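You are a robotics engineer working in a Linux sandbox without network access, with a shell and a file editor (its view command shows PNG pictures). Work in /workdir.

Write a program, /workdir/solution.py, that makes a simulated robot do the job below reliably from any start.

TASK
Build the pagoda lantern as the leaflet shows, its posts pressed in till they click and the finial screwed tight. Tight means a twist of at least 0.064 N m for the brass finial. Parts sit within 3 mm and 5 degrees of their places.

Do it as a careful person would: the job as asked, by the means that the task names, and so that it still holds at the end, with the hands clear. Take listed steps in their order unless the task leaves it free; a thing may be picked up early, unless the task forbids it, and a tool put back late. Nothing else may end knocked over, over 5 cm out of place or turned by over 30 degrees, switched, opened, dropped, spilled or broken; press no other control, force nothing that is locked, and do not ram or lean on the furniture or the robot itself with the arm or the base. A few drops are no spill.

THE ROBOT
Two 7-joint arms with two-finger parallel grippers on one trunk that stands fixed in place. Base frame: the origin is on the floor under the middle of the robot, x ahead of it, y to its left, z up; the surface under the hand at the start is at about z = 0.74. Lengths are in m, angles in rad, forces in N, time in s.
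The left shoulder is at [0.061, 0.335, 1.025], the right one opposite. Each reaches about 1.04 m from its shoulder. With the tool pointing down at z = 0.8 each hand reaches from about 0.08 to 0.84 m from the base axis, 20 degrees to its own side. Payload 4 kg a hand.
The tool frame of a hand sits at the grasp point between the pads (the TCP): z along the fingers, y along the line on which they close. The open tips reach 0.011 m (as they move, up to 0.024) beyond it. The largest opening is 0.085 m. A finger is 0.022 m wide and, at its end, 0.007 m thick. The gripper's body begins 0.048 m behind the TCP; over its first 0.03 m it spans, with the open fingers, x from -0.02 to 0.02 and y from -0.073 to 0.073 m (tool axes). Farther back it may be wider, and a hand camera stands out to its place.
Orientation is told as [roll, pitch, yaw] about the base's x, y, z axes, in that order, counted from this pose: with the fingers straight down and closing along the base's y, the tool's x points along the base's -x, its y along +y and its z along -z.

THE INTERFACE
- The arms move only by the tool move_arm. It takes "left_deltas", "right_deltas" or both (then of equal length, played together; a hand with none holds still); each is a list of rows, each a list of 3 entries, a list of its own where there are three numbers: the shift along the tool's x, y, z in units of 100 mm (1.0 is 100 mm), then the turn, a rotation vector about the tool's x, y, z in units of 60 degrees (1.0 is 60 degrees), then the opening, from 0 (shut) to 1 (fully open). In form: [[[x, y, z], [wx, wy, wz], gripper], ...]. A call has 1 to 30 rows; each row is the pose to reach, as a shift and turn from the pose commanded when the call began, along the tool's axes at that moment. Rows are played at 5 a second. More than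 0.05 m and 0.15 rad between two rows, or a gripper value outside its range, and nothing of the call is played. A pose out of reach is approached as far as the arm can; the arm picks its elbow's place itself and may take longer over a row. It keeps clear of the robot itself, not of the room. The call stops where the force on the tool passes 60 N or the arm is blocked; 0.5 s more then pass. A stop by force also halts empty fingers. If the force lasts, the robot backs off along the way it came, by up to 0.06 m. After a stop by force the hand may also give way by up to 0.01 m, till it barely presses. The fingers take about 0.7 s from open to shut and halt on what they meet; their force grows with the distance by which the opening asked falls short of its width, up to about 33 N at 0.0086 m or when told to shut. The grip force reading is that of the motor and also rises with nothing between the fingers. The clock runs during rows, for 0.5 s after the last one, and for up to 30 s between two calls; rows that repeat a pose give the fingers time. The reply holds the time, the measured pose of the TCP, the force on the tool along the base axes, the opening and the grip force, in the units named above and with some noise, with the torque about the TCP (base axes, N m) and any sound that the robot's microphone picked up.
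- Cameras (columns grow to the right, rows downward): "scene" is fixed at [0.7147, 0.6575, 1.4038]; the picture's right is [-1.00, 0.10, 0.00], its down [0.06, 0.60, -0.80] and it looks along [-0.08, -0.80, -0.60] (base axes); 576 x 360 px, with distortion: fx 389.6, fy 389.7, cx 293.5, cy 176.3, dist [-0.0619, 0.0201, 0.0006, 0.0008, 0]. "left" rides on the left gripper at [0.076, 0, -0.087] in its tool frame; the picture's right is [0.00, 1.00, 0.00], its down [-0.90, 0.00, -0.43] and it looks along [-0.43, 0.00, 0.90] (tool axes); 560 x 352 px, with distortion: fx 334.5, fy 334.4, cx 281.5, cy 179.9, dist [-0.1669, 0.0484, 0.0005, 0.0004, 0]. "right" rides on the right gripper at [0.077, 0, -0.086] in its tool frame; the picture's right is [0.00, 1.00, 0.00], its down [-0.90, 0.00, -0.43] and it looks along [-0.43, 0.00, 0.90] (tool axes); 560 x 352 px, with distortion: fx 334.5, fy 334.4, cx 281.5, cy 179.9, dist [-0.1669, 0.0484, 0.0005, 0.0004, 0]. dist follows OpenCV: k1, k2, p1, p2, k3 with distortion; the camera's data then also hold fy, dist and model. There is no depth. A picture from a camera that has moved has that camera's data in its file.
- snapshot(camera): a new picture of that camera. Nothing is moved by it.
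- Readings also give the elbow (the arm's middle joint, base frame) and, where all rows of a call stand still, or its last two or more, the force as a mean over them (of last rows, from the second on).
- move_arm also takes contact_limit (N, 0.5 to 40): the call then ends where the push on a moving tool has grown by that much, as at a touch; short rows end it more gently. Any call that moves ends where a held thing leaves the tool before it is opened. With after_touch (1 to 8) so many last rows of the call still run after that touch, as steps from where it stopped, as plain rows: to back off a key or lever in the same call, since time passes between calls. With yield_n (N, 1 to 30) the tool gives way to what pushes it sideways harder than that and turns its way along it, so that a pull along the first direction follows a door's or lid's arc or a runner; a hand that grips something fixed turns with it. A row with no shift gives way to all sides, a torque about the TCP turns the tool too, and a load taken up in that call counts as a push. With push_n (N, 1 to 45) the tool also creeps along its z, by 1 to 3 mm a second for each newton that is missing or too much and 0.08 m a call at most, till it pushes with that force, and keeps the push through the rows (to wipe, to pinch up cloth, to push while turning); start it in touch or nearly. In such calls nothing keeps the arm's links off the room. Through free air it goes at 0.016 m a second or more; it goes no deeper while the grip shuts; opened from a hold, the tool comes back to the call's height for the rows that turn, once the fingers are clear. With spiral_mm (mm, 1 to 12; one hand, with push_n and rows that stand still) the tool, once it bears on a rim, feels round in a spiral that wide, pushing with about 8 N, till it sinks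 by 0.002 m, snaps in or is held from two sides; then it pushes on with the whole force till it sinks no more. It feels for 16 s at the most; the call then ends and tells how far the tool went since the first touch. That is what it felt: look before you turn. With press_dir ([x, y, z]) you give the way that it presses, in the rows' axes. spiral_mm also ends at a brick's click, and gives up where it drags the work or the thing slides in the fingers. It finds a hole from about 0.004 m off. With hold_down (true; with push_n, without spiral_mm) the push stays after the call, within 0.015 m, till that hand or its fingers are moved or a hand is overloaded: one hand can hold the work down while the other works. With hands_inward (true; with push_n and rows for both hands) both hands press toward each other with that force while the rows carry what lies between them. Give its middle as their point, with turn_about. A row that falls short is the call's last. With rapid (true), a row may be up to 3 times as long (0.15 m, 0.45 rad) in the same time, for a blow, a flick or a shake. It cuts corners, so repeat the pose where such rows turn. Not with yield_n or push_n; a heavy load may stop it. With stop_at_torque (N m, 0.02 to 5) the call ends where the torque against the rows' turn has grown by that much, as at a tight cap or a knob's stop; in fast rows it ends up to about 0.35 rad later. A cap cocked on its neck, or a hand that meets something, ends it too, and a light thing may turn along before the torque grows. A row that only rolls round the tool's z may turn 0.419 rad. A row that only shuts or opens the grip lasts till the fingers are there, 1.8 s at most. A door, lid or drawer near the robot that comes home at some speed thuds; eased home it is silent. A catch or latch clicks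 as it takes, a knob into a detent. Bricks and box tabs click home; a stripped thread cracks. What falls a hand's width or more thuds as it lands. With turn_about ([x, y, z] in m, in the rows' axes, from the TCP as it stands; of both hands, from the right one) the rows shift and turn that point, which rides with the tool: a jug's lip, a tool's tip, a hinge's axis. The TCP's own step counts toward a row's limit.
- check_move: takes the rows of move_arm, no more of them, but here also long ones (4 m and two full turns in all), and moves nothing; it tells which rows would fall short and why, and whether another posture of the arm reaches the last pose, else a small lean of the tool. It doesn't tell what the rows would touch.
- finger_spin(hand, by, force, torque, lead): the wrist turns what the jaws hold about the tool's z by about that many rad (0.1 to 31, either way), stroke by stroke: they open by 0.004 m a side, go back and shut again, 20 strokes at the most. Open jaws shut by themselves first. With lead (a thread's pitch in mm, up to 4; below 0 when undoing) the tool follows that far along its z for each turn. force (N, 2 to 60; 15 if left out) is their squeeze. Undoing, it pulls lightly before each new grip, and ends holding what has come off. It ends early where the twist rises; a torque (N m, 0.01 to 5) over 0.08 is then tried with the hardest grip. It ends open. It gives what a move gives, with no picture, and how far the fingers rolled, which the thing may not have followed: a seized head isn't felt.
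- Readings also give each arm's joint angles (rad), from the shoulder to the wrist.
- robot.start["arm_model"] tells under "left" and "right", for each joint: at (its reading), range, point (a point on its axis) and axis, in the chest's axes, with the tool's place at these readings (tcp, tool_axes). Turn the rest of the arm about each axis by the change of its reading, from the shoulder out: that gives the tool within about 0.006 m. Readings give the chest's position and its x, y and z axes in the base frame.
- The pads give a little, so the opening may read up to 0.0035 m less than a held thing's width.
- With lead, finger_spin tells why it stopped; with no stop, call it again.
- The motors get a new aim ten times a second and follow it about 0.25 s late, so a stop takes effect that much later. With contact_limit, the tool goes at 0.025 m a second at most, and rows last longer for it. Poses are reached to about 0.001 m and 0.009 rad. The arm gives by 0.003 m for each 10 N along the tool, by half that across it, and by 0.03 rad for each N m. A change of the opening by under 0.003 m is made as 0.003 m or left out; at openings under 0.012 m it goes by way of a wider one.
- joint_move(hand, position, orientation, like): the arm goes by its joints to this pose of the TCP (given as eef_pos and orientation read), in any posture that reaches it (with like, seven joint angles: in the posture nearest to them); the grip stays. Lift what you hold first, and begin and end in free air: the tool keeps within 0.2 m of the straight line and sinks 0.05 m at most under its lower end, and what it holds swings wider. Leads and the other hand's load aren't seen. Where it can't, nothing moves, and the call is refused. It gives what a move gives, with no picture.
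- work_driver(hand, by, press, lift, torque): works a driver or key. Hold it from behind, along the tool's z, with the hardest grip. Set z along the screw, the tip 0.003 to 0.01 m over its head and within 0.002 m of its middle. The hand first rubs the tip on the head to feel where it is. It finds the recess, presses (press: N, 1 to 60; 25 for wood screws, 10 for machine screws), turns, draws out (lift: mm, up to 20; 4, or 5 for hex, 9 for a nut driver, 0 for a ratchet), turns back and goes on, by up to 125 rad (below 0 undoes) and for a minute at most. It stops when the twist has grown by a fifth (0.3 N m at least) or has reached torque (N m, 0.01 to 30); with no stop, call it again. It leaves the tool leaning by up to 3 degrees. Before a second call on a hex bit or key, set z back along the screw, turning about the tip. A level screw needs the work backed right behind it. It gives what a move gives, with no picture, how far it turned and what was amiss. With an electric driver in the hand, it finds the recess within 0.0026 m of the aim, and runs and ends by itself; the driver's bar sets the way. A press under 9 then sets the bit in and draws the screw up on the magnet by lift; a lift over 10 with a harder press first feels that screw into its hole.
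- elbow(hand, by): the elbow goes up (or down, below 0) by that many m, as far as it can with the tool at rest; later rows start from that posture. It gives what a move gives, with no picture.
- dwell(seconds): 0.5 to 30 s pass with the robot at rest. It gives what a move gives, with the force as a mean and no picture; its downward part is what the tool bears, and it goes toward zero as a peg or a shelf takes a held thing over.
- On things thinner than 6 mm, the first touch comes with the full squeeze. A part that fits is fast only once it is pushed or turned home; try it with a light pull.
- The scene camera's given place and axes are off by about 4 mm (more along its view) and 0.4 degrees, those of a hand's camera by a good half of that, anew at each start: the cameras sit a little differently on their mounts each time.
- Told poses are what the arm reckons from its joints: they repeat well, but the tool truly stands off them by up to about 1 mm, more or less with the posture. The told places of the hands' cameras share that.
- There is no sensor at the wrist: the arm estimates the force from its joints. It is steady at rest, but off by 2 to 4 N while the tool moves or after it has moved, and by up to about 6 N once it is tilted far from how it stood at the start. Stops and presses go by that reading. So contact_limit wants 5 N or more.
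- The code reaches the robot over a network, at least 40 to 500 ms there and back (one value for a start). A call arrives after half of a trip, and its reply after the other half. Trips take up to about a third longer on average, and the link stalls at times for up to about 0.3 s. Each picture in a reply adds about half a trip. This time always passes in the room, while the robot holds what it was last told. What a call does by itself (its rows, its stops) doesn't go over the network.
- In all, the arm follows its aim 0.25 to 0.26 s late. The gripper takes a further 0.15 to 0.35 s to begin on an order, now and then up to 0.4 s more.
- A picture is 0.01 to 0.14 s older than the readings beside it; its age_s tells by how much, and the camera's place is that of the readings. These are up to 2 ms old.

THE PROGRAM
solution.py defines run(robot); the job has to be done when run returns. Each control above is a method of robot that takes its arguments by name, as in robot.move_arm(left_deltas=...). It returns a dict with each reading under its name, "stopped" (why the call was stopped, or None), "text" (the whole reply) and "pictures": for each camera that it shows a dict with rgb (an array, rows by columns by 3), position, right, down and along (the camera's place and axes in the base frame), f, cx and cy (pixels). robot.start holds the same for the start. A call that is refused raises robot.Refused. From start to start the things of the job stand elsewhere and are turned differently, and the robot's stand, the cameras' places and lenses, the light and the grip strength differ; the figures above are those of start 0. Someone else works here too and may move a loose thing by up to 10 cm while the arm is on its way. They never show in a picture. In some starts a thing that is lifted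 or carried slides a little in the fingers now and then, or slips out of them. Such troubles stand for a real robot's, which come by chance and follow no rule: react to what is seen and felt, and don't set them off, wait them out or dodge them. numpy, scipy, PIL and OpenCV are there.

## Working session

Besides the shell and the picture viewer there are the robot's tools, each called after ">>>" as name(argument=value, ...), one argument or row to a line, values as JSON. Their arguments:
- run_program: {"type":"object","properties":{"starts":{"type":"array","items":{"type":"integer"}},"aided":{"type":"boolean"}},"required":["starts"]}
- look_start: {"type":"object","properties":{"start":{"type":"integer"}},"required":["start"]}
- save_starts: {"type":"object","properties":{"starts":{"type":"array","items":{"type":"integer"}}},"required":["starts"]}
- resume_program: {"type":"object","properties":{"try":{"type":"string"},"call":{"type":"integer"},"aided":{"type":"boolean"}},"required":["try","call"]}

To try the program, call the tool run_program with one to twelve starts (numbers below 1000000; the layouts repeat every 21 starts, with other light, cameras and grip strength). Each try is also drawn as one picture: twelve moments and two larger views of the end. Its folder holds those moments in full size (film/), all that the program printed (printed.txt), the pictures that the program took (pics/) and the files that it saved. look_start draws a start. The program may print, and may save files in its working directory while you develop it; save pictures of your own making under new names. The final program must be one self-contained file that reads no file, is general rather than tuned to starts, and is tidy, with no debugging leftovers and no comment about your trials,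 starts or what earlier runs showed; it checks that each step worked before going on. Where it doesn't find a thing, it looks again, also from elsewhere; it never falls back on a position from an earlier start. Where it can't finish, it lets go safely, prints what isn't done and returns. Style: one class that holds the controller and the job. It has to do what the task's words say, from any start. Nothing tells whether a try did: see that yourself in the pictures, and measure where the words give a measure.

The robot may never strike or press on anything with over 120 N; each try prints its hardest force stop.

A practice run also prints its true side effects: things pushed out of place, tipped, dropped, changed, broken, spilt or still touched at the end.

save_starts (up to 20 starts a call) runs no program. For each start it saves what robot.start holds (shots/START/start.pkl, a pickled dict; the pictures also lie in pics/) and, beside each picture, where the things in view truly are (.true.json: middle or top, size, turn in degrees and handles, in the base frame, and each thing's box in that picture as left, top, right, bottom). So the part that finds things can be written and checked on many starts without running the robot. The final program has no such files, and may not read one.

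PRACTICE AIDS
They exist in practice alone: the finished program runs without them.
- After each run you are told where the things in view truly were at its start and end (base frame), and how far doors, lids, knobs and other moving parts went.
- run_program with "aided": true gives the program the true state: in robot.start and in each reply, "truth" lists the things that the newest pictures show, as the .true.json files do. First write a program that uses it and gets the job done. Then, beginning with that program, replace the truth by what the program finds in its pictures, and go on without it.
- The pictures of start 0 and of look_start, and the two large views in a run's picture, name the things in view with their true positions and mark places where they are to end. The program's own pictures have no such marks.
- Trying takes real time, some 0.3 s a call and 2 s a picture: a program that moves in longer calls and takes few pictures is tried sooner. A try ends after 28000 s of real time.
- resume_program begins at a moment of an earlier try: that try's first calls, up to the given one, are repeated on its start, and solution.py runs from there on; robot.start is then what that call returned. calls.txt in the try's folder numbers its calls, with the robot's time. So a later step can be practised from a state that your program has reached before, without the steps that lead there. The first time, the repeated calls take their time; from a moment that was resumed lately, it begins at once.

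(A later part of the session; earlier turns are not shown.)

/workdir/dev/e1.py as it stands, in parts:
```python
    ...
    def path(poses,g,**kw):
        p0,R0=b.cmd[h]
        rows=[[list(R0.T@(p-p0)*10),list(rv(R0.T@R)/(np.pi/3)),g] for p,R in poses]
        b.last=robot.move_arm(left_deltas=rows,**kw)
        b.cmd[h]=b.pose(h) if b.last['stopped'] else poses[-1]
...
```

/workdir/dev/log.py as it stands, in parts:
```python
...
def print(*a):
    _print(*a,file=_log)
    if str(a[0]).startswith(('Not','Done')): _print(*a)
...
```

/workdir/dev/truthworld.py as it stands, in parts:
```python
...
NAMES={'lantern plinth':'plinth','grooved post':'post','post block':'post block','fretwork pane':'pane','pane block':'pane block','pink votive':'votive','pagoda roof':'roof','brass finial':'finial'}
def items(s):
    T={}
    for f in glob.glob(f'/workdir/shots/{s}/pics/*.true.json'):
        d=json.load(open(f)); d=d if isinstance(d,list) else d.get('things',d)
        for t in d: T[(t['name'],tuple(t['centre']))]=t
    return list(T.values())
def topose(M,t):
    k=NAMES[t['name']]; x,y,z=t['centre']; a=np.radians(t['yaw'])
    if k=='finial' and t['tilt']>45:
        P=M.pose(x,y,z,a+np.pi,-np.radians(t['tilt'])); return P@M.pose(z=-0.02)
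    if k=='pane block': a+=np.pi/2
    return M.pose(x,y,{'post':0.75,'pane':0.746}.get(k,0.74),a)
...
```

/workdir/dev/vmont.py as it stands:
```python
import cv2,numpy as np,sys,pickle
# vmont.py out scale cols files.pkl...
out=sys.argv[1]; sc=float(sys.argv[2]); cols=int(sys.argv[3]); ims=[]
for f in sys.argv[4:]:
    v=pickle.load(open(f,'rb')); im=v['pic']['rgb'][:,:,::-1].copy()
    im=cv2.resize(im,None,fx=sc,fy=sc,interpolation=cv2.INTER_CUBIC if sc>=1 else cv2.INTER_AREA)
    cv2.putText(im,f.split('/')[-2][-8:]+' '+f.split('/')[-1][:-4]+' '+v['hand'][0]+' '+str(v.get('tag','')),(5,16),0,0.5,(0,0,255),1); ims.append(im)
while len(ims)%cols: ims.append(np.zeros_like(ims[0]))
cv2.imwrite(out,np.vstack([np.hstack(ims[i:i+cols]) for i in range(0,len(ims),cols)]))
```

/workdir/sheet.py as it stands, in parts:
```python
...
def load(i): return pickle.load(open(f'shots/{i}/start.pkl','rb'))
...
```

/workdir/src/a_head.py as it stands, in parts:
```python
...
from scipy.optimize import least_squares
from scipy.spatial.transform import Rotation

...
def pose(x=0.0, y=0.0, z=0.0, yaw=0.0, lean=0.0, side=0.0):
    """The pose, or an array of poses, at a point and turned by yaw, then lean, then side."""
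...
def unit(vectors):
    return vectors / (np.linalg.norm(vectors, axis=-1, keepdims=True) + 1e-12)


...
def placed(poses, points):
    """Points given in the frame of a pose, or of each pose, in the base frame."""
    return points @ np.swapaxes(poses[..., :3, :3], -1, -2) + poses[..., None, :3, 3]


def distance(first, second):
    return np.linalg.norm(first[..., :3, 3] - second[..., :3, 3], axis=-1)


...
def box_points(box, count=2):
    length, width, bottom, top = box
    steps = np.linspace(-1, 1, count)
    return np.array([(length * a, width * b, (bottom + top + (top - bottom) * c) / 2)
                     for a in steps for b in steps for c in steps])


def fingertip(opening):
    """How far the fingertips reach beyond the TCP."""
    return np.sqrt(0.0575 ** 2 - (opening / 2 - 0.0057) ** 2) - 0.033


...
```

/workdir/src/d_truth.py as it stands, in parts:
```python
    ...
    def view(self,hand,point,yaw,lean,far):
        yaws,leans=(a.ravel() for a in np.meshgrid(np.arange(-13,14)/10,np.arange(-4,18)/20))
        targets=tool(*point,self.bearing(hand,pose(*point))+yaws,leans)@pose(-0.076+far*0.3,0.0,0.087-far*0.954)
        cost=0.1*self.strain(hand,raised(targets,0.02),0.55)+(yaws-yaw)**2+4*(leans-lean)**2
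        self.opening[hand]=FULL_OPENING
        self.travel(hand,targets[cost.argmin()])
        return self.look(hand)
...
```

```bash
cd /workdir; for s in 0 1 2 3 6 7 8 9 10 11; do echo "== $s"; grep -E "SLID|left the tool|NOT THERE|shifted|thud|unwind|out of reach|feel_in|False|SURVEY" runs/018_start$s/log.txt | grep -v -E "finial.*tilt 8|SURVEY 1[0-9]\." | cut -c1-170| head -12; done
```

```text
== 0
  99.2 feel_in short -1.1
 154.2 feel_in short 0.6
  inhand above pane [ 0.8  0.5 -3.9] tilt 0 SLID
  inhand lined pane [ 0.9  0.5 -4.5] tilt 0 SLID
== 1
 121.9 feel_in short 0.3
 218.9 feel_in short -0.2
  shifted finial [ 0.0049 -0.0008  0.0008]
  inhand lined finial [-0.4 -0.1  0.9] tilt 3 SLID
== 2
 144.7 feel_in short -1.7
 261.7 feel_in short -1.6
  shifted plinth [-0.001 -0.002  0.   ]
  shifted finial [ 0.0048 -0.0019  0.0001]
== 3
  inhand above post [-0.6 -0.3 -9.9] tilt 0 SLID
  inhand lined post [ -1.2  -0.2 -10.2] tilt 0 SLID
 220.7 feel_in short 7.2
  shifted post [-0.001  0.002  0.   ]
 274.6 feel_in short 0.2
 381.1 feel_in short 22.3
  inhand above pane [-0.2  0.7 -3.8] tilt 0 SLID
  inhand lined pane [-0.2  1.  -4. ] tilt 0 SLID
  NOT THERE roof [ 0.784 -0.181  0.784] [([0.765, -0.11, 0.784], 0)]
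SURVEY 461.6
 494.9 take roof right False cost 0.3 [0.54, -0.06, 1.08, -0.0, 0.502, 0.0] op 0.0853 q [0.459, 0.314, -0.305, 1.511, 0.508, 0.995, -0.941]
 544.2 call move_arm ['heard: thud', 'stopped in row 11 (left hand): the held thing left the tool; the commanded pose is now the measured one']
== 6
 137.5 feel_in short -1.1
  shifted plinth [0.002 0.    0.   ]
 160.6 feel_in short -0.1
== 7
 226.5 feel_in short -1.4
  shifted plinth [ 0.002 -0.001  0.   ]
 317.7 feel_in short 21.9
  shifted finial [-0.0041  0.0033  0.0009]
  inhand lined finial [ 0.2 -1.3  0.5] tilt 3 SLID
== 8
 160.7 feel_in short 0.5
 199.5 feel_in short 0.4
 305.8 feel_in short -1.6
  inhand lined votive [-0.   0.3 -2.8] tilt 0 SLID
  inhand above pane [ 0.6  0.9 -6.2] tilt 1 SLID
  inhand lined pane [ 0.7  0.2 -6.6] tilt 1 SLID
== 9
 111.0 feel_in short -2.1
  shifted plinth [-0.001 -0.002  0.   ]
 152.0 feel_in short -0.1
 231.4 feel_in short 0.4
  shifted finial [-0.0069  0.0004 -0.001 ]
  inhand lined finial [ 1.3 -0.2 -1. ] tilt 3 SLID
== 10
  83.1 call move_arm ['stopped in row 7 (left hand): the held thing left the tool; the commanded pose is now the measured one']
SURVEY 86.3
 224.7 feel_in short -3.2
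 285.9 feel_in short 9.3
  NOT THERE votive [0.746 0.145 0.77 ] [([0.723, 0.076, 0.77], 0)]
SURVEY 308.4
== 11
 112.6 feel_in short -2.3
 299.3 feel_in short 21.9
  NOT THERE roof [ 0.815 -0.126  0.784] [([0.832, -0.073, 0.784], 0)]
SURVEY 370.3
 399.8 take roof right False cost 0.6 [0.54, -0.06, 1.08, -0.001, 0.501, 0.002] op 0.0851 q [0.56, 0.3, -0.161, 1.517, 0.442, 0.976, -0.89]
  shifted finial [ 0.0014 -0.003   0.0011]
  inhand lined finial [ 0.1  2.  -0.8] tilt 3 SLID
  shifted finial [-0.0005  0.0021 -0.001 ]
```

```bash
cd /workdir; for s in 3; do echo "== $s"; cut -c1-150 runs/018_start$s/log.txt | sed 's/ q \[.*//' | grep -v "push\b" | sed -n 3,200p; done
```

```text
== 3
  78.2 bring_plinth_into_reach [0.613 0.019 0.74 ] -1.61
  inhand gripped finial [-1.2 -0.6 -1. ] tilt 85 SLID
 100.5 take finial right True cost 11.8 [0.736, -0.048, 0.77, -1.902, -0.484, 0.0] op 0.0267
  inhand lined finial [ 0.1 -1.9  1.4] tilt 0 
 108.5 lower short -1.3 [0.555, -0.129, 0.769, -1.175, 1.002, -0.002]
 111.7 put_aside finial -> True [ 0.561 -0.142  0.739] up 1.00
  inhand gripped post [-0.6  0.7 -0.1] tilt 0 
 125.3 take post right True cost 0.1 [0.608, -0.191, 0.862, 0.314, 0.2, 0.0] op 0.0159
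  inhand above post [-0.3  0.1  0.4] tilt 0 
  inhand lined post [-1.1  0.5 -0.1] tilt 0 
 135.8 lower short 0.3 [0.658, -0.032, 0.865, -0.028, 0.204, -0.002]
 148.0 call move_arm ['heard: snap']
 149.4 press height -1.3 ['heard: snap']
  inhand gripped post [ 0.   0.5 -1.4] tilt 0 
 159.4 take post right True cost 0.1 [0.627, -0.248, 0.862, 0.314, 0.2, 0.0] op 0.0159
  inhand above post [-0.4  0.2 -0.8] tilt 0 
  inhand lined post [-0.4  0.6 -1.3] tilt 0 
 171.5 lower short 1.3 [0.559, -0.029, 0.866, -0.039, 0.192, 0.0]
 183.9 call move_arm ['heard: snap']
 185.3 press height -1.5 ['heard: snap']
  inhand gripped post [-0.1  0.4  0.1] tilt 0 
 194.8 take post right True cost 0.2 [0.553, -0.208, 0.862, 0.314, 0.1, 0.0] op 0.0159
  inhand above post [-0.6 -0.3 -9.9] tilt 0 SLID
  inhand lined post [ -1.2  -0.2 -10.2] tilt 0 SLID
 203.3 lower short 10.1 [0.564, 0.07, 0.874, -0.039, 0.098, 0.002]
 220.7 call move_arm ['the right tool went since the first touch: [0.0006, -0.005, -0.0026]']
 220.7 feel_in short 7.2
 244.4 call move_arm ['heard: snap']
 245.8 press height -1.2 ['heard: snap']
  shifted post [-0.001  0.002  0.   ]
  inhand gripped post [-0.9 -0.2  0.3] tilt 0 
 261.2 take post right True cost 0.5 [0.569, -0.265, 0.862, 0.314, 0.2, 0.0] op 0.0159
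  inhand above post [-0.7  0.1  0. ] tilt 0 
  inhand lined post [-1.   0.1  0.3] tilt 0 
 271.4 lower short 9.8 [0.662, 0.067, 0.875, -0.035, 0.201, 0.003]
 274.6 call move_arm ['the right tool went since the first touch: [-0.0001, 0.0002, -0.0095]', 'stopped in row 3 (right hand): it sank and bears again
 274.6 feel_in short 0.2
 300.4 call move_arm ['heard: snap']
 301.8 press height -0.9 ['heard: snap']
  inhand gripped votive [-0.1  0.3 -0.2] tilt 0 
 311.1 take votive left True cost 0.4 [0.75, 0.138, 0.805, -0.14, 0.1, -0.0] op 0.0397
  inhand above votive [0.5 0.4 0.2] tilt 0 
  inhand lined votive [0.4 0.9 0.1] tilt 0 
 323.5 lower short 0.1 [0.612, 0.018, 0.828, -0.038, 0.102, 0.002]
  inhand gripped pane [0.1 0.2 0.1] tilt 0 
 336.4 take pane left True cost 1.1 [0.615, 0.143, 0.836, -0.017, 0.2, 0.0] op 0.0032
  inhand above pane [-0.7  0.4 -0.6] tilt 0 
  inhand lined pane [-0.7  0.2 -0.3] tilt 0 
 349.6 lower short 0.1 [0.612, 0.069, 0.855, -0.037, 0.199, 0.004]
  inhand gripped pane [ 1.2 -0.1 -0.2] tilt 0 
 362.7 take pane left True cost 1.2 [0.618, 0.293, 0.836, -0.017, 0.1, -0.0] op 0.0032
  inhand above pane [0.3 0.2 0.2] tilt 0 
  inhand lined pane [0.5 0.3 0.1] tilt 0 
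 371.8 lower short 102.5 [0.611, -0.031, 0.956, -0.032, 0.099, 0.0]
  inhand stuck pane [0.  0.1 0.5] tilt 0 
 381.1 call move_arm ['the left tool went since the first touch: [-0.0007, -0.0001, -0.0799]']
 381.1 feel_in short 22.3
  inhand gripped pane [0.  0.4 0.1] tilt 0 
 397.2 take pane left True cost 1.4 [0.618, 0.243, 0.836, -0.017, 0.1, -0.0] op 0.0032
  inhand above pane [-0.2  0.7 -3.8] tilt 0 SLID
  inhand lined pane [-0.2  1.  -4. ] tilt 0 SLID
 414.4 lower short 19.0 [0.563, 0.022, 0.873, -1.609, 0.106, 0.004]
  inhand gripped pane [ 0.1 -0.   0.2] tilt 0 
 428.1 take pane left True cost 1.4 [0.615, 0.193, 0.836, -0.017, 0.2, 0.0] op 0.0032
  inhand above pane [ 0.2 -0.2 -0.2] tilt 0 
  inhand lined pane [-0.2 -0.6  0.2] tilt 0 
 445.1 lower short -0.5 [0.663, 0.02, 0.853, -1.604, 0.199, -0.003]
  NOT THERE roof [ 0.784 -0.181  0.784] [([0.765, -0.11, 0.784], 0)]
SURVEY 461.6
 494.9 take roof right False cost 0.3 [0.54, -0.06, 1.08, -0.0, 0.502, 0.0] op 0.0853
  inhand gripped roof [0.2 0.5 0.3] tilt 0 
 506.4 take roof right True cost 0.3 [0.761, -0.11, 0.826, -0.122, 0.3, -0.0] op 0.0321
  inhand above roof [ 0.   0.1 -0.1] tilt 0 
  inhand lined roof [-0.2  0.3  0.2] tilt 0 
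 516.0 lower short 0.3 [0.61, 0.019, 0.946, -0.037, 0.3, -0.002]
  inhand gripped finial [ 0.   0.1 -0.8] tilt 0 
 540.9 take finial left True cost 1.0 [0.561, -0.143, 0.775, -0.827, 0.0, -0.0] op 0.0265
 544.2 call move_arm ['heard: thud', 'stopped in row 11 (left hand): the held thing left the tool; the commanded pose is now the measured one']
SURVEY 547.6
  inhand gripped finial [ 0.6  1.4 -2.2] tilt 97 SLID
 589.1 take finial right True cost 12.8 [0.682, -0.322, 0.769, 0.541, 0.116, -0.0] op 0.0275
  inhand lined finial [ 0.1 -0.2 -2.4] tilt 97 SLID
 597.3 lower short 2.0 [0.699, -0.216, 0.772, -1.42, 0.11, 0.0]
 600.5 put_aside finial -> True [ 0.696 -0.196  0.754] up 0.09
  shifted finial [-0.0028  0.0045 -0.002 ]
  inhand gripped finial [-0.   0.  -1.6] tilt 83 SLID
 611.1 take finial right True cost 9.1 [0.697, -0.22, 0.768, -1.42, -0.584, 0.0] op 0.0273
  inhand lined finial [-0.9  2.4  1.3] tilt 12 SLID
 623.7 lower short 1.1 [0.736, -0.161, 0.772, 1.576, 0.899, -0.002]
 627.0 put_aside finial -> True [ 0.736 -0.148  0.741] up 1.00
  shifted finial [-0.0044  0.0033 -0.0011]
  inhand gripped finial [-1.3 -0.1 -0.1] tilt 0 
 637.5 take finial right True cost 0.0 [0.729, -0.145, 0.775, 0.178, 0.2, -0.0] op 0.0265
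 640.2 call move_arm ['heard: thud', 'stopped in row 9 (right hand): the held thing left the tool; the commanded pose is now the measured one']
SURVEY 643.7
 675.9 put_aside finial -> False [ 0.728 -0.057  0.751] up 0.14
Not finished: the hands can't bring the finial to its place
```

```bash
cd /workdir; for s in 10; do echo "== $s"; cut -c1-150 runs/018_start$s/log.txt | sed 's/ q \[.*//' | sed -n 3,200p; done
```

```text
== 10
  69.7 bring_plinth_into_reach [ 0.645 -0.032  0.74 ] -1.82
  inhand gripped finial [-1.3 -0.3 -0.2] tilt 85 SLID
  80.9 take finial left True cost 15.0 [0.782, 0.054, 0.77, -0.75, 0.284, 0.0] op 0.0269
  83.1 call move_arm ['stopped in row 7 (left hand): the held thing left the tool; the commanded pose is now the measured one']
SURVEY 86.3
 111.2 put_aside finial -> True [0.801 0.036 0.752] up 0.09
  inhand gripped post [-0.9 -0.5  0.3] tilt 0 
 122.2 take post right True cost 0.1 [0.636, -0.278, 0.862, 0.105, 0.2, -0.0] op 0.0160
  inhand above post [-0.2 -0.7 -0.6] tilt 1 
  inhand lined post [-0.5 -0.2 -0.1] tilt 0 
 132.6 lower short 0.7 [0.678, -0.092, 0.866, -0.25, 0.203, 0.002]
 143.6 call move_arm ['heard: snap']
 143.6 push 15 F [-3.7, -2.6, 15.2]
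 144.8 press height -1.0 ['heard: snap']
  inhand gripped post [-0.   0.3  0.2] tilt 0 
 153.1 take post right True cost 0.2 [0.63, -0.219, 0.862, 0.105, 0.2, -0.0] op 0.0160
  inhand above post [-0.5 -0.8 -0.1] tilt 0 
  inhand lined post [-0.5 -0.5 -0.7] tilt 0 
 163.5 lower short 0.6 [0.608, 0.026, 0.865, 1.329, 0.199, -0.002]
 183.8 call move_arm ['heard: snap']
 185.1 press height -0.5 ['heard: snap']
  inhand gripped post [-0.1 -0.4  0.6] tilt 0 
 199.5 take post right True cost 0.2 [0.578, -0.284, 0.862, 0.087, 0.1, -0.0] op 0.0160
  inhand above post [-0.2 -0.5  0.1] tilt 0 
  inhand lined post [-0.8 -0.3  0.5] tilt 0 
 206.9 lower short 9.5 [0.584, -0.068, 0.875, -0.25, 0.103, -0.002]
 224.7 call move_arm ['the right tool went since the first touch: [-0.0049, 0.0011, -0.0031]']
 224.7 push 12 F [-0.3, -2.2, 10.4]
 224.7 feel_in short -3.2
 236.1 push 15 F [-0.2, -1.3, 14.1]
 237.9 call move_arm ['heard: snap']
 237.9 push 25 F [-6.2, -4.7, 26.0]
 239.2 press height -1.1 ['heard: snap']
  inhand gripped post [-0.8 -0.   0.5] tilt 0 
 258.6 take post left True cost 0.6 [0.573, -0.22, 0.861, -1.484, 0.4, -0.0] op 0.0160
  inhand above post [-1.3 -0.4  0.1] tilt 0 
  inhand lined post [-1.1 -0.9 -0.8] tilt 0 
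 268.7 lower short 11.3 [0.701, 0.006, 0.876, -0.241, 0.407, -0.005]
 285.9 call move_arm ['the left tool went since the first touch: [-0.0013, -0.005, -0.002]']
 285.9 push 12 F [6.5, 2.6, 7.5]
 285.9 feel_in short 9.3
 297.0 push 15 F [1.2, -2.3, 1.6]
 298.8 push 25 F [0.6, -0.8, 1.9]
 300.7 push 35 F [-1.3, -0.1, 11.1]
 302.5 push 45 F [-13.3, 7.2, 43.5]
 305.7 press height -106.3 []
  NOT THERE votive [0.746 0.145 0.77 ] [([0.723, 0.076, 0.77], 0)]
SURVEY 308.4
Not finished: TILTED {'name': 'grooved post', 'centre': [0.786, -0.043, 0.748], 'size': [0.016, 0.016, 0.117], 'yaw': -78.0, 'tilt': 90, 'foot_top_z':
```

```bash
cd /workdir; cat > dev/idx.py <<'E'
import sys,glob,pickle
for f in sorted(glob.glob(sys.argv[1]+'/v*.pkl')):
    v=pickle.load(open(f,'rb')); print(f[-7:-4],v['hand'][0],v['tag'] or '-',v['held'] and v['held'][0] or '',end=' | ')
E
python3 dev/idx.py runs/018_start3; python3 dev/vmont.py view/a.png 1 3 runs/018_start3/v0{30,31,32,33,34,60,61,62,63,80,81,82}.pkl
```

```text
001 l survey  | 002 l survey  | 003 l survey  | 004 r survey  | 005 r survey  | 006 r survey  | 007 r cal  | 008 r cal  | 009 r cal  | 010 r cal  | 011 l cal  | 012 l cal  | 013 l cal  | 014 l cal  | 015 r -  | 016 r gripped finial | 017 r lined finial | 018 r left  | 019 r -  | 020 r gripped post | 021 r above post | 022 r lined post | 023 r left  | 024 r -  | 025 r gripped post | 026 r above post | 027 r lined post | 028 r left  | 029 r -  | 030 r gripped post | 031 r above post | 032 r lined post | 033 r left  | 034 r -  | 035 r gripped post | 036 r above post | 037 r lined post | 038 r left  | 039 l -  | 040 l gripped votive | 041 l above votive | 042 l lined votive | 043 l left  | 044 l -  | 045 l gripped pane | 046 l above pane | 047 l lined pane | 048 l left  | 049 l -  |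 050 l gripped pane | 051 l above pane | 052 l lined pane | 053 l stuck pane | 054 l left  | 055 l -  | 056 l gripped pane | 057 l above pane | 058 l lined pane | 059 l left  | 060 l -  | 061 l gripped pane | 062 l above pane | 063 l lined pane | 064 l left  | 065 r -  | 066 l -  | 067 l -  | 068 l -  | 069 r -  | 070 r -  | 071 r -  | 072 r -  | 073 r gripped roof | 074 r above roof | 075 r lined roof | 076 r left  | 077 l -  | 078 l gripped finial | 079 l left  | 080 l -  | 081 l -  | 082 l -  | 083 r -  | 084 r -  | 085 r -  | 086 r -  | 087 r gripped finial | 088 r lined finial | 089 r left  | 090 r -  | 091 r gripped finial | 092 r lined finial | 093 r left  | 094 r -  | 095 r gripped finial | 096 r left  | 097 l -  | 098 l -  | 099 l -  | 100 r -  | 101 r -  | 102 r -  | 
```

View /workdir/view/a.png

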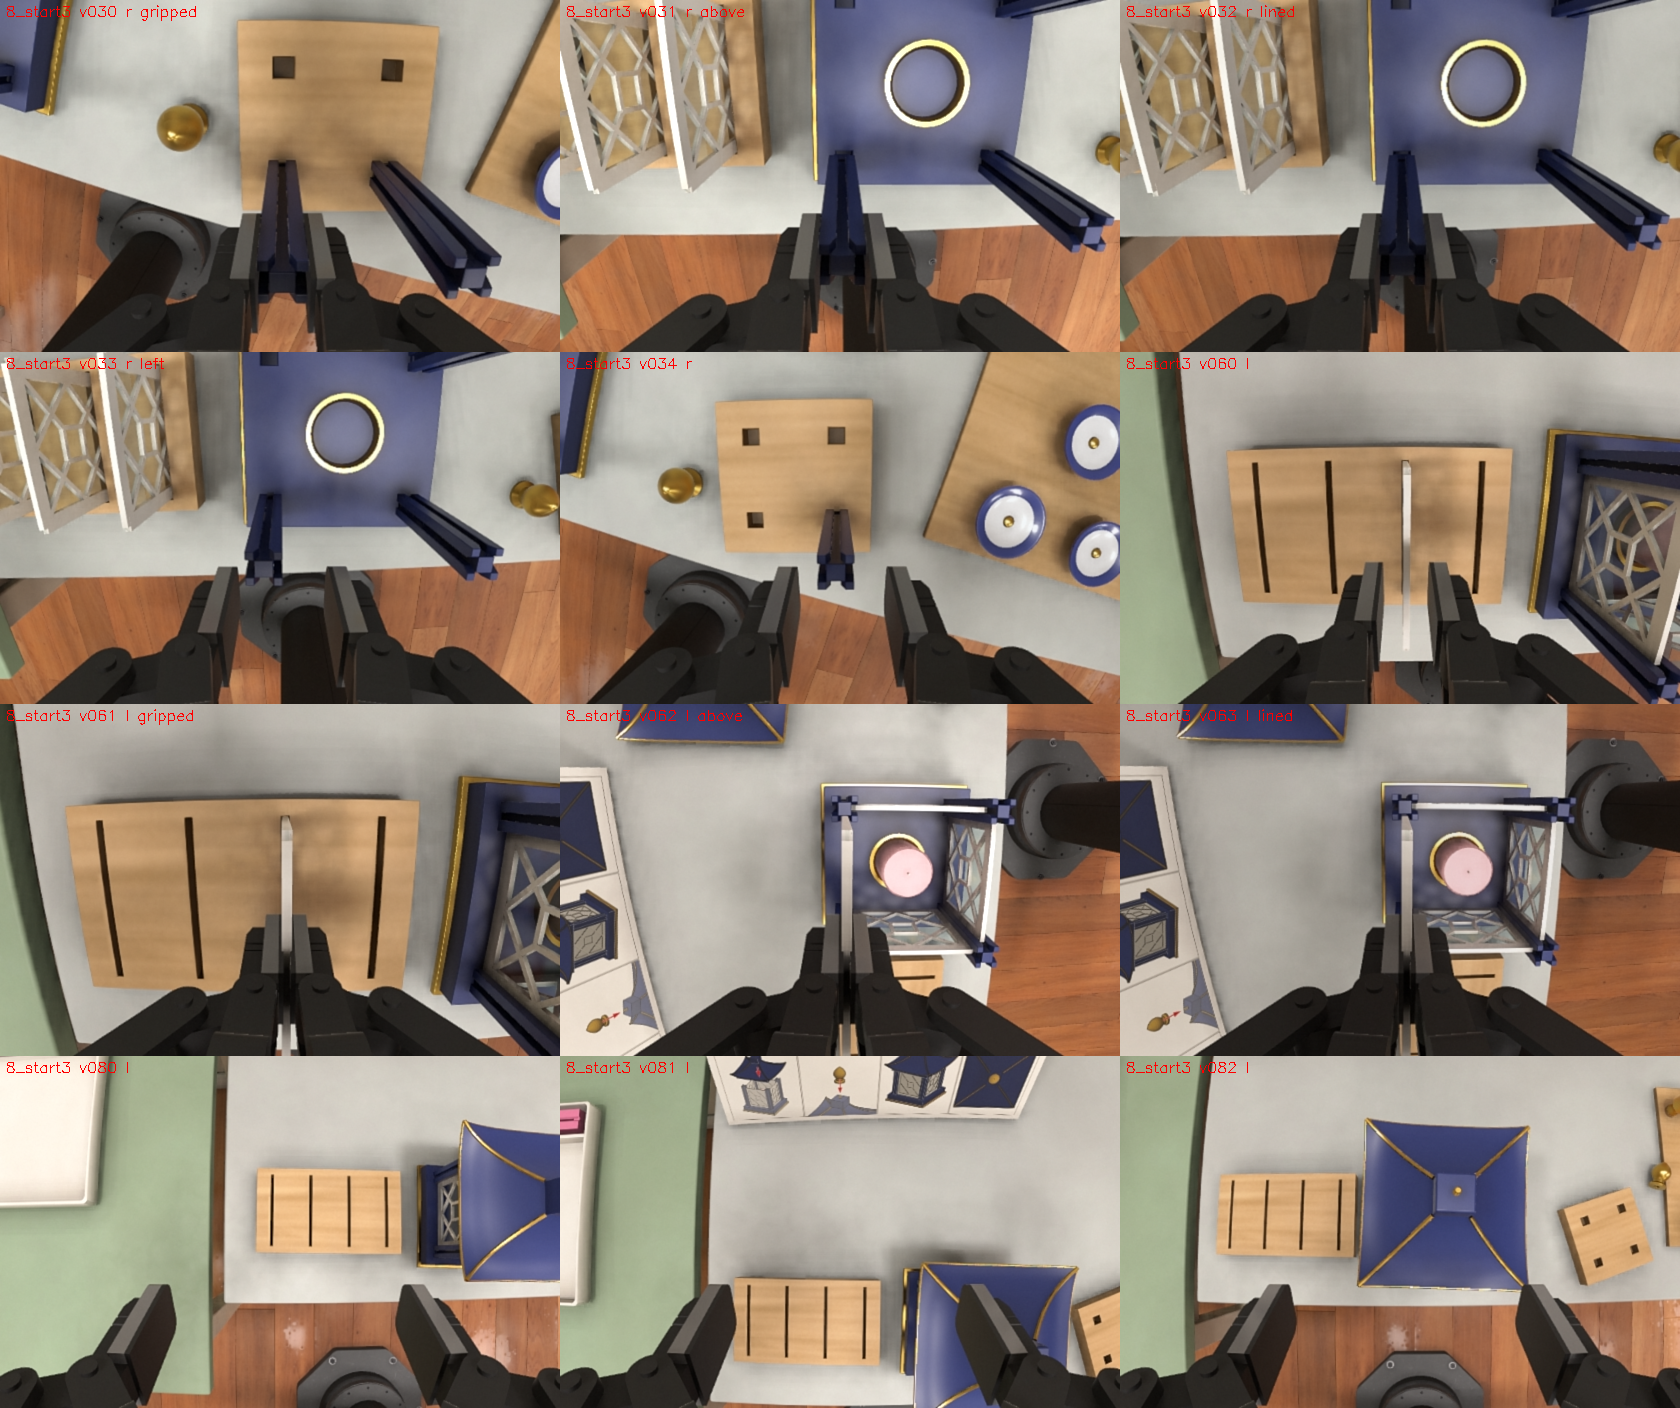

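```bash
cd /workdir; cat > dev/crop.py <<'E'
import cv2,numpy as np,sys,pickle
# crop.py out size cols gamma file:x,y,half ...
out=sys.argv[1]; S=int(sys.argv[2]); cols=int(sys.argv[3]); g=float(sys.argv[4]); ims=[]
for a in sys.argv[5:]:
    f,c=a.split(':'); x,y,h=map(int,c.split(','))
    im=pickle.load(open(f,'rb'))['pic']['rgb'][:,:,::-1]; im=cv2.copyMakeBorder(im,200,200,200,200,0)[y-h+200:y+h+200,x-h+200:x+h+200]
    ims.append(cv2.resize((255*(im/255.)**g).astype(np.uint8),(S,S),interpolation=cv2.INTER_CUBIC))
while len(ims)%cols: ims.append(np.zeros_like(ims[0]))
cv2.imwrite(out,np.vstack([np.hstack(ims[i:i+cols]) for i in range(0,len(ims),cols)]))
E
R=runs/016_start4; python3 dev/crop.py view/a.png 500 3 0.6 $R/v030.pkl:279,238,32 $R/v033.pkl:90,110,70 $R/v034.pkl:447,180,40 $R/v043.pkl:280,240,70 $R/v043.pkl:150,85,40 runs/018_start3/v061.pkl:287,135,35
```

```text
(no output)
```

View /workdir/view/a.png

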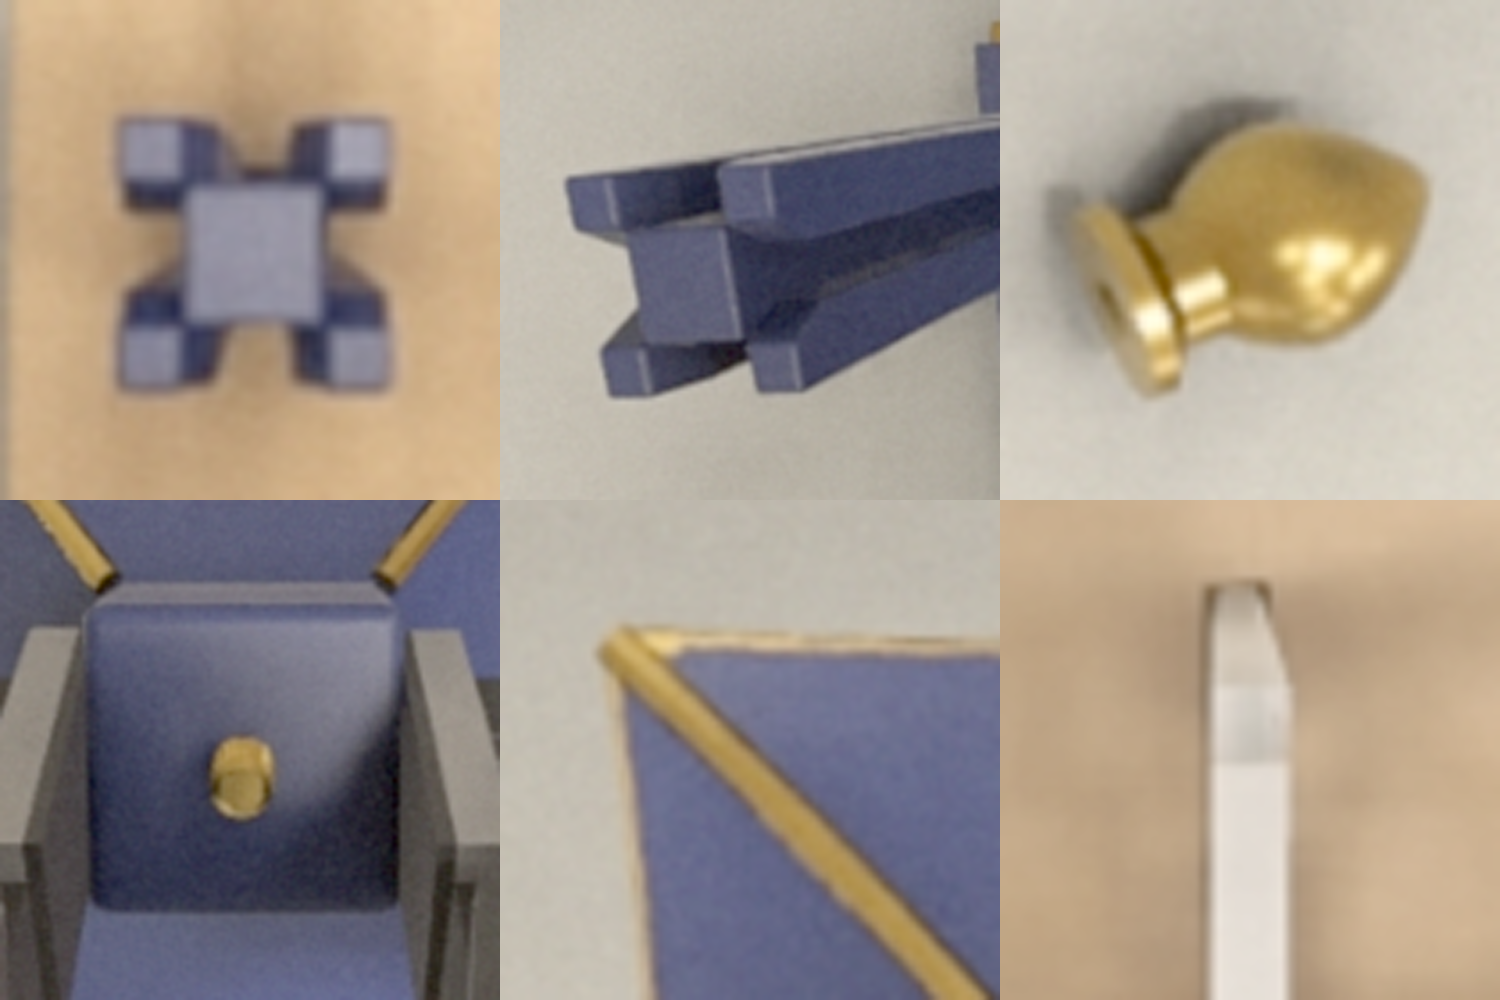

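```bash
cd /workdir; cat > src/a2_shapes.py <<'E'
def solid(colour, points, sharp=True):
    """A convex piece of a thing; its outline is fitted to pictures if it is sharp."""
    hull = ConvexHull(points)
    return Record(colour=colour, points=np.array(points)[hull.vertices], sharp=sharp,
                  planes=np.unique(hull.equations.round(7), axis=0))


def slab(length, width, bottom, top, x=0.0, y=0.0):
    """The corners of a box that is given in mm."""
    return (box_points((length, width, bottom, top)) + (x, y, 0)) / 1e3


def lathed(*profile, sides=32):
    """Points on a turned shape whose radii and heights are given in mm."""
    angles = np.arange(sides) * 2 * np.pi / sides
    return np.array([(radius * np.cos(a), radius * np.sin(a), z) for radius, z in profile for a in angles]) / 1e3


def rods(radius, *path):
    """Straight pieces of a round rod along a level or sloping path that is given in mm."""
    pieces = []
    for start, end in zip(np.array(path[:-1]), np.array(path[1:])):
        x, y, z = end - start
        frame = pose(*start / 1e3, np.arctan2(y, x), np.arctan2(z, np.hypot(x, y)) - np.pi / 2)
        pieces.append(placed(frame, lathed((radius, 0), (radius, np.linalg.norm(end - start)), sides=12)))
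    return pieces


def fourfold(colour, *pieces):
    return [solid(colour, placed(pose(yaw=turn * np.pi / 2), points)) for points in pieces for turn in range(4)]


def make_shapes(G):
    g = Record(**G)
    return {
    "plinth": [solid("brass", slab(72, 72, 0, g.trim)), solid("blue", slab(g.body, g.body, g.trim, 24)),
               solid("brass", lathed((g.ro, 24), (g.ro, g.rz))), solid("blue", lathed((g.ri, g.rz - 1), (g.ri, g.rz + 0.02))),
               *fourfold("hole", slab(g.sock, g.sock, 23, 24.02, 50, 50))],
    "post": [solid("blue", slab(4, 4, 11, 117)), solid("blue", slab(5, 5, 0, 11), False),
             *fourfold("blue", np.vstack([slab(g.bar, g.bar, g.tenon, g.taper, g.pw - g.bar, g.pw - g.bar),
                                          slab(g.tipbar, g.tipbar, 117, 117, g.pw - g.tipbar, g.pw - g.tipbar)]))],
    "votive": [solid("pink", lathed((g.vr, 0), (g.vr, g.vz - g.vc), (g.vr - g.vc, g.vz)))],
    "pane": [solid("white", np.vstack([slab(g.pl, g.pt, g.pc, 94 - g.pc), slab(g.pl - g.pd, g.pt, 0, 94)]))],
    "roof": [solid("blue", np.vstack([slab(79, 79, 6, 10), slab(48, 48, 24, 24)]), False),
             solid("blue", np.vstack([slab(48, 48, 24, 24), slab(16, 16, 54, 54)]), False),
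             solid("blue", slab(16, 16, 54, 80), False), solid("brass", lathed((g.sr, 80), (g.sr, g.sz), sides=12)),
             *fourfold("brass", *rods(g.rib, (17, 17, g.r0), (32, 32, g.r1), (48, 48, g.r2), (64, 64, g.r3), (79, 79, g.r4)),
                       *rods(g.eave, (g.e2w, -78, g.e2), (g.e1w, -45, g.e1), (g.e0w, 0, g.e0), (g.e1w, 45, g.e1), (g.e2w, 78, g.e2)))],
    "finial": [solid("brass", lathed((g.f0, 0), (g.f0, g.f1), (g.fn, g.f2), sides=20)), solid("brass", lathed((g.fn, 3), (g.fn, 14), sides=20)),
               solid("brass", lathed((g.b0, 11), (g.b1, 14), (g.b2, 18), (g.b3, 22), (g.b4, 26), (g.b5, 31), (g.b6, 36), (g.b7, 40), sides=24))],
    "post block": [solid("wood", slab(g.qb, g.qb, 0, g.qz)), *fourfold("hole", slab(g.qh, g.qh, 21, g.qz + 0.02, 30, 30))],
    "pane block": [solid("wood", slab(g.nw, g.nl, 0, g.nz)),
                   *[solid("hole", slab(g.sl, g.sw, 25, g.nz + 0.02, 0, y)) for y in (-75, -25, 25, 75)]],
    }


GEO = dict(trim=4, body=68, ro=26, ri=22.7, rz=33, sock=6, bar=2.95, tipbar=1.85, pw=8, tenon=12, taper=110,
           vr=20, vz=60, vc=0.5, pl=45.5, pt=1.5, pc=3, pd=2, sr=3, sz=89, rib=2, r0=58, r1=42, r2=31, r3=25, r4=25,
           eave=1, e0=12, e1=15, e2=24, e0w=79, e1w=79, e2w=79, f0=12, f1=3.5, f2=5, fn=8, b0=8, b1=10.8, b2=12.8, b3=13.5,
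           b4=12.8, b5=10, b6=5.5, b7=1, qb=55, qz=22, qh=6, nw=55, nl=95, nz=26, sl=46, sw=2)
SHAPES = make_shapes(GEO)


def hand_shape(opening):
    """The fingers as the hand's own camera sees them, in the tool frame."""
    half, tip = opening * 500, fingertip(opening) * 1e3
    pieces = ([(-0.5, -0.5, 11.5), (8, -0.5, 11.5), (-0.5, 38, 11.5), (14, 38, 11.5), (13, 22, 11.5)],
              [(5, 36, 20), (5, 58, 20), (20, 58, 20), (20, 36, 20)],
              [(14, 36, 14), (14, 60, 14), (30, 40, 14), (62 - half / 2, 66, 14), (62 - half / 2, 85, 14)])
    return [solid("hand", np.array([(a * width, side * (half + out), tip - back) for out, back, width in piece
                                    for a in (-1, 1)]) / 1e3) for piece in pieces for side in (-1, 1)]


def cast(origin, rays, bodies):
    """What each ray meets first among bodies (pose, solids): the body's number, its colour and the distance."""
    owner, colour = np.full(len(rays), -1), np.full(len(rays), "", "U5")
    depth = np.full(len(rays), np.inf)
    for number, (frame, solids) in enumerate(bodies):
        start, along = (origin - frame[:3, 3]) @ frame[:3, :3], rays @ frame[:3, :3]
        for piece in solids:
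            rate = along @ piece.planes[:, :3].T + 1e-12
            reach = -(start @ piece.planes[:, :3].T + piece.planes[:, 3]) / rate
            enter, leave = np.where(rate < 0, reach, 0).max(1), np.where(rate < 0, np.inf, reach).min(1)
            hit = enter < np.minimum(leave, depth)
            owner[hit], colour[hit], depth[hit] = number, piece.colour, enter[hit]
    return owner, colour, depth


def project(view, camera, points):
    """The pixels at which a camera sees points."""
    local = (points - camera[:3, 3]) @ camera[:3, :3]
    x, y = np.moveaxis(np.clip(local[..., :2] / np.maximum(local[..., 2:], 1e-3), -1.5, 1.5), -1, 0)
    k1, k2, p1, p2, k3 = view.distortion
    r = x * x + y * y
    scale = 1 + r * (k1 + r * (k2 + r * k3))
    bent = x * scale + 2 * p1 * x * y + p2 * (r + 2 * x * x), y * scale + p1 * (r + 2 * y * y) + 2 * p2 * x * y
    return np.stack(bent, -1) * view.lens.diagonal()[:2] + view.lens[:2, 2]


def rays_through(view, camera, pixels):
    flat = cv2.undistortPointsIter(pixels.reshape(-1, 1, 2).astype(float), view.lens, view.distortion, None, None,
                                   (cv2.TERM_CRITERIA_COUNT, 12, 0)).reshape(-1, 2)
    return unit(np.column_stack([flat, np.ones(len(flat))])) @ camera[:3, :3].T
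E
sed -i 's/^from scipy.spatial.transform/from scipy.spatial import ConvexHull\nfrom scipy.spatial.transform/' src/a_head.py
cat > dev/lib.py <<'E'
import sys,types,pickle,glob,numpy as np,cv2
M=types.ModuleType('M'); exec(open('/workdir/src/a_head.py').read()+open('/workdir/src/a2_shapes.py').read(),M.__dict__)
sys.path.insert(0,'/workdir/dev')
from truthworld import NAMES,topose
def raw(f):
    v=pickle.load(open(f,'rb')); p=v['pic']; C=np.eye(4); U,_,V=np.linalg.svd(np.array([p['right'],p['down'],p['along']]).T); C[:3,:3]=U@V; C[:3,3]=p['position']
    return M.Record(hand=v['hand'],rgb=p['rgb'],told=C,lens=np.array([[p['f'],0,p['cx']],[0,p['fy'],p['cy']],[0,0,1]]),distortion=np.array(p['dist'],float),tool=v['tool'],opening=v['opening'],raw=v,f=f,tag=v['tag'])
def world(v):
    """believed things at the time of the picture"""
    r=v.raw
    if not r['things']: return [M.Record(kind=NAMES[t['name']],pose=topose(M,t),seat=None) for t in r['truth'] if t['name'] in NAMES]
    return [M.Record(kind=k,pose=p,seat=s) for k,p,s in r['things']]
E
cat > dev/t_col.py <<'E'
from lib import *
import collections,matplotlib; matplotlib.use('Agg')
E
python3 -c "import matplotlib" ; cat > dev/t_ov.py <<'E'
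from lib import *
ims=[]
for f in sys.argv[1:]:
    v=raw(f); W=world(v); g=np.stack(np.meshgrid(np.arange(560),np.arange(352)),-1).reshape(-1,2)
    B=[(t.pose,M.SHAPES[t.kind]) for t in W]+[(v.tool,M.hand_shape(v.opening))]
    res=[M.cast(v.told[:3,3],M.rays_through(v,v.told,p),B) for p in np.array_split(g,20)]
    lab=np.unique(np.concatenate([r[1] for r in res]),return_inverse=True)[1].reshape(352,560)
    im=v.rgb[:,:,::-1].copy(); im[:-1,:-1][(lab[1:,:-1]!=lab[:-1,:-1])|(lab[:-1,1:]!=lab[:-1,:-1])]=(0,255,0); ims.append(im)
while len(ims)%3: ims.append(0*ims[0])
cv2.imwrite('/workdir/view/a.png',np.vstack([np.hstack(ims[i:i+3]) for i in range(0,len(ims),3)]))
E
R=runs/018_start3; time python3 dev/t_ov.py $R/v003.pkl $R/v015.pkl $R/v034.pkl $R/v060.pkl $R/v072.pkl $R/v061.pkl
```

```text
Traceback (most recent call last):
  File "<string>", line 1, in <module>
    import matplotlib
ModuleNotFoundError: No module named 'matplotlib'

real	0m28.924s
user	0m49.668s
sys	0m1.572s
```

View /workdir/view/a.png

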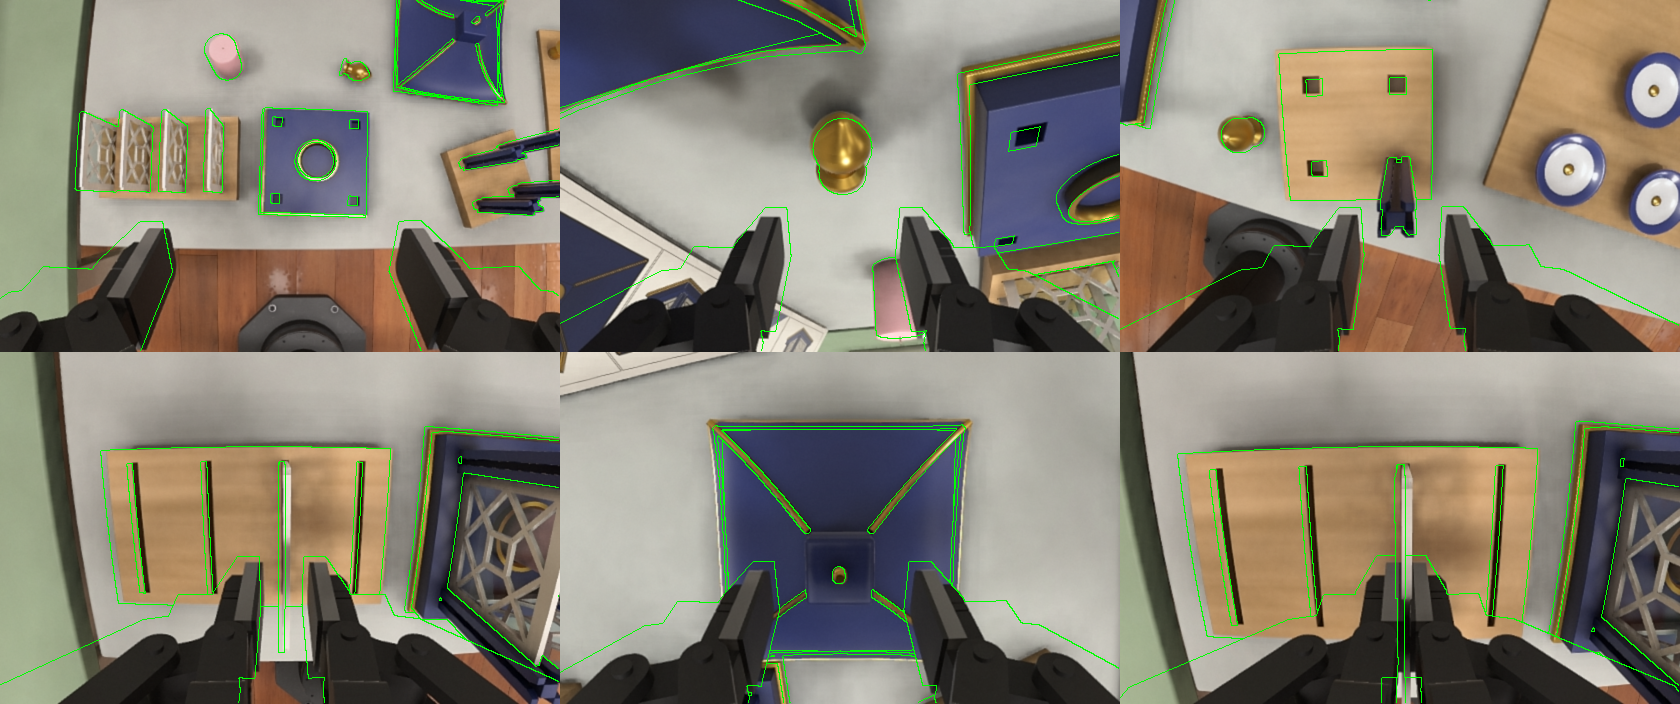

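```bash
cd /workdir; cat > dev/t_col.py <<'E'
from lib import *
import collections
out=collections.defaultdict(list)
g=np.stack(np.meshgrid(np.arange(2,560,4),np.arange(2,352,4)),-1); H,W=g.shape[:2]
for R in sorted(glob.glob('/workdir/runs/018_start*'))+['/workdir/runs/017_start5','/workdir/runs/017_start12','/workdir/runs/016_start4']:
    V=[raw(f) for f in sorted(glob.glob(R+'/v*.pkl'))]
    wb={}
    for h in M.HANDS:
        px=np.concatenate([v.rgb[:220:4,::4].reshape(-1,3) for v in V[:6] if v.hand==h]).astype(float)+1
        ok=(px.max(1)/px.min(1)<1.35)&(px.min(1)>80); wb[h]=np.median(px[ok],0)
    print(R[-8:],wb)
    for v in V[:60:5]+V[61::5]:
        if v.raw['held']: continue
        Wd=world(v); B=[(t.pose,M.SHAPES[t.kind]) for t in Wd]+[(v.tool,M.hand_shape(v.opening))]
        rays=M.rays_through(v,v.told,g.reshape(-1,2)); o,c,d=M.cast(v.told[:3,3],rays,B)
        kinds=np.array([t.kind for t in Wd]+['hand','']); lab=np.char.add(np.char.add(kinds[o],':'),c)
        P=v.told[:3,3]+rays*((0.74-v.told[2,3])/rays[:,2])[:,None]
        lab[(o<0)&(P[:,0]>0.62)&(P[:,0]<0.88)&(abs(P[:,1])<0.1)&(rays[:,2]<0)]='table'
        lab[(o<0)&(P[:,0]<0.44)&(P[:,0]>0.2)&(rays[:,2]<0)]='floor'
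        names,L=np.unique(lab,return_inverse=True); L=L.reshape(H,W).astype(np.uint8); k=np.ones((3,3),np.uint8); pure=cv2.erode(L,k)==cv2.dilate(L,k)
        px=v.rgb[g[...,1],g[...,0]]/wb[v.hand]*160
        for i,n in enumerate(names): out[n].append(px[pure&(L==i)])
out={n:np.concatenate(l) for n,l in out.items()}; pickle.dump(out,open('/workdir/dev/col.pkl','wb'))
E
cat > dev/t_col2.py <<'E'
import pickle,numpy as np
out=pickle.load(open('/workdir/dev/col.pkl','rb')); np.set_printoptions(precision=2,suppress=True,linewidth=200)
for n,p in out.items():
    if len(p)<50: continue
    R,G,B=(p+8).T; q=[2,10,50,90,98]
    print('%-18s %6d'%(n,len(p)),'R/G',np.percentile(np.log(R/G),q),'B/G',np.percentile(np.log(B/G),q),'G',np.percentile(G-8,q).round())
E
export OMP_NUM_THREADS=1 OPENBLAS_NUM_THREADS=1; cd dev; time python3 t_col.py | cut -c1-150; python3 t_col2.py
```

```text
8_start0 {'left': array([160., 160., 146.]), 'right': array([170., 169., 159.])}
8_start1 {'left': array([176., 177., 169.]), 'right': array([189., 190., 185.])}
_start10 {'left': array([185., 185., 166.]), 'right': array([135., 133., 127.])}
_start11 {'left': array([183., 189., 176.]), 'right': array([200., 199., 185.])}
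8_start2 {'left': array([171., 164., 148.]), 'right': array([186., 173., 163.])}
8_start3 {'left': array([181., 176., 167.]), 'right': array([198., 196., 187.])}
8_start6 {'left': array([177., 173., 159.]), 'right': array([206., 203., 196.])}
8_start7 {'left': array([203., 204., 195.]), 'right': array([168., 163., 151.])}
8_start8 {'left': array([194., 188., 175.]), 'right': array([194., 185., 173.])}
8_start9 {'left': array([186., 187., 179.]), 'right': array([187., 184., 174.])}
7_start5 {'left': array([175., 180., 172.]), 'right': array([184., 185., 179.])}
_start12 {'left': array([184., 183., 170.]), 'right': array([171., 169., 161.])}
6_start4 {'left': array([169., 161., 145.]), 'right': array([185., 180., 170.])}
:                  398379 R/G [-0.1  -0.08  0.    0.32  0.43] B/G [-0.35 -0.27 -0.    0.02  0.04] G [ 52.  80. 152. 177. 202.]
floor               41039 R/G [-0.08  0.    0.38  0.45  0.47] B/G [-0.4  -0.36 -0.26  0.03  0.05] G [ 16.  33.  74.  95. 147.]
hand:hand          133717 R/G [-0.09  0.    0.05  0.28  0.44] B/G [-0.38 -0.23 -0.04  0.01  0.06] G [ 12.  22.  35. 127. 169.]
pane block:wood     21615 R/G [0.17 0.19 0.21 0.23 0.25] B/G [-0.35 -0.3  -0.26 -0.24 -0.22] G [ 63.  91. 134. 160. 168.]
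pane:white          16796 R/G [-0.06  0.    0.07  0.16  0.2 ] B/G [-0.31 -0.25 -0.06  0.02  0.18] G [ 30.  62. 117. 153. 201.]
plinth:blue         40959 R/G [-0.1  -0.07 -0.03  0.    0.03] B/G [0.15 0.21 0.33 0.46 0.52] G [ 25.  51.  75. 107. 122.]
plinth:hole           157 R/G [-0.14 -0.09 -0.02  0.01  0.03] B/G [0.1  0.12 0.25 0.57 0.76] G [ 8. 10. 43. 78. 85.]
roof:blue           28687 R/G [-0.13 -0.11 -0.07 -0.03  0.  ] B/G [0.22 0.34 0.47 0.53 0.56] G [ 29.  41.  54.  77. 100.]
table               70582 R/G [-0.02 -0.01  0.    0.02  0.03] B/G [-0.03 -0.01  0.01  0.03  0.04] G [ 76. 129. 157. 174. 179.]
votive:pink          3643 R/G [0.1  0.18 0.24 0.28 0.31] B/G [0.01 0.03 0.05 0.07 0.08] G [ 68.  87. 140. 175. 184.]
finial:brass         1580 R/G [0.01 0.15 0.25 0.31 0.35] B/G [-0.99 -0.87 -0.75 -0.46 -0.07] G [ 56.  66.  87. 141. 200.]
post block:wood     10519 R/G [0.18 0.19 0.21 0.23 0.25] B/G [-0.34 -0.32 -0.28 -0.26 -0.25] G [ 72. 111. 135. 151. 158.]
post:blue            4472 R/G [-0.2  -0.11 -0.03  0.09  0.18] B/G [0.04 0.18 0.37 0.57 0.69] G [ 3.  9. 33. 67. 90.]
post block:hole        81 R/G [0.18 0.19 0.26 0.38 0.42] B/G [-0.62 -0.55 -0.32 -0.21 -0.19] G [ 17.  23.  36.  89. 124.]
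real	0m23.337s
user	0m22.044s
sys	0m0.684s
```

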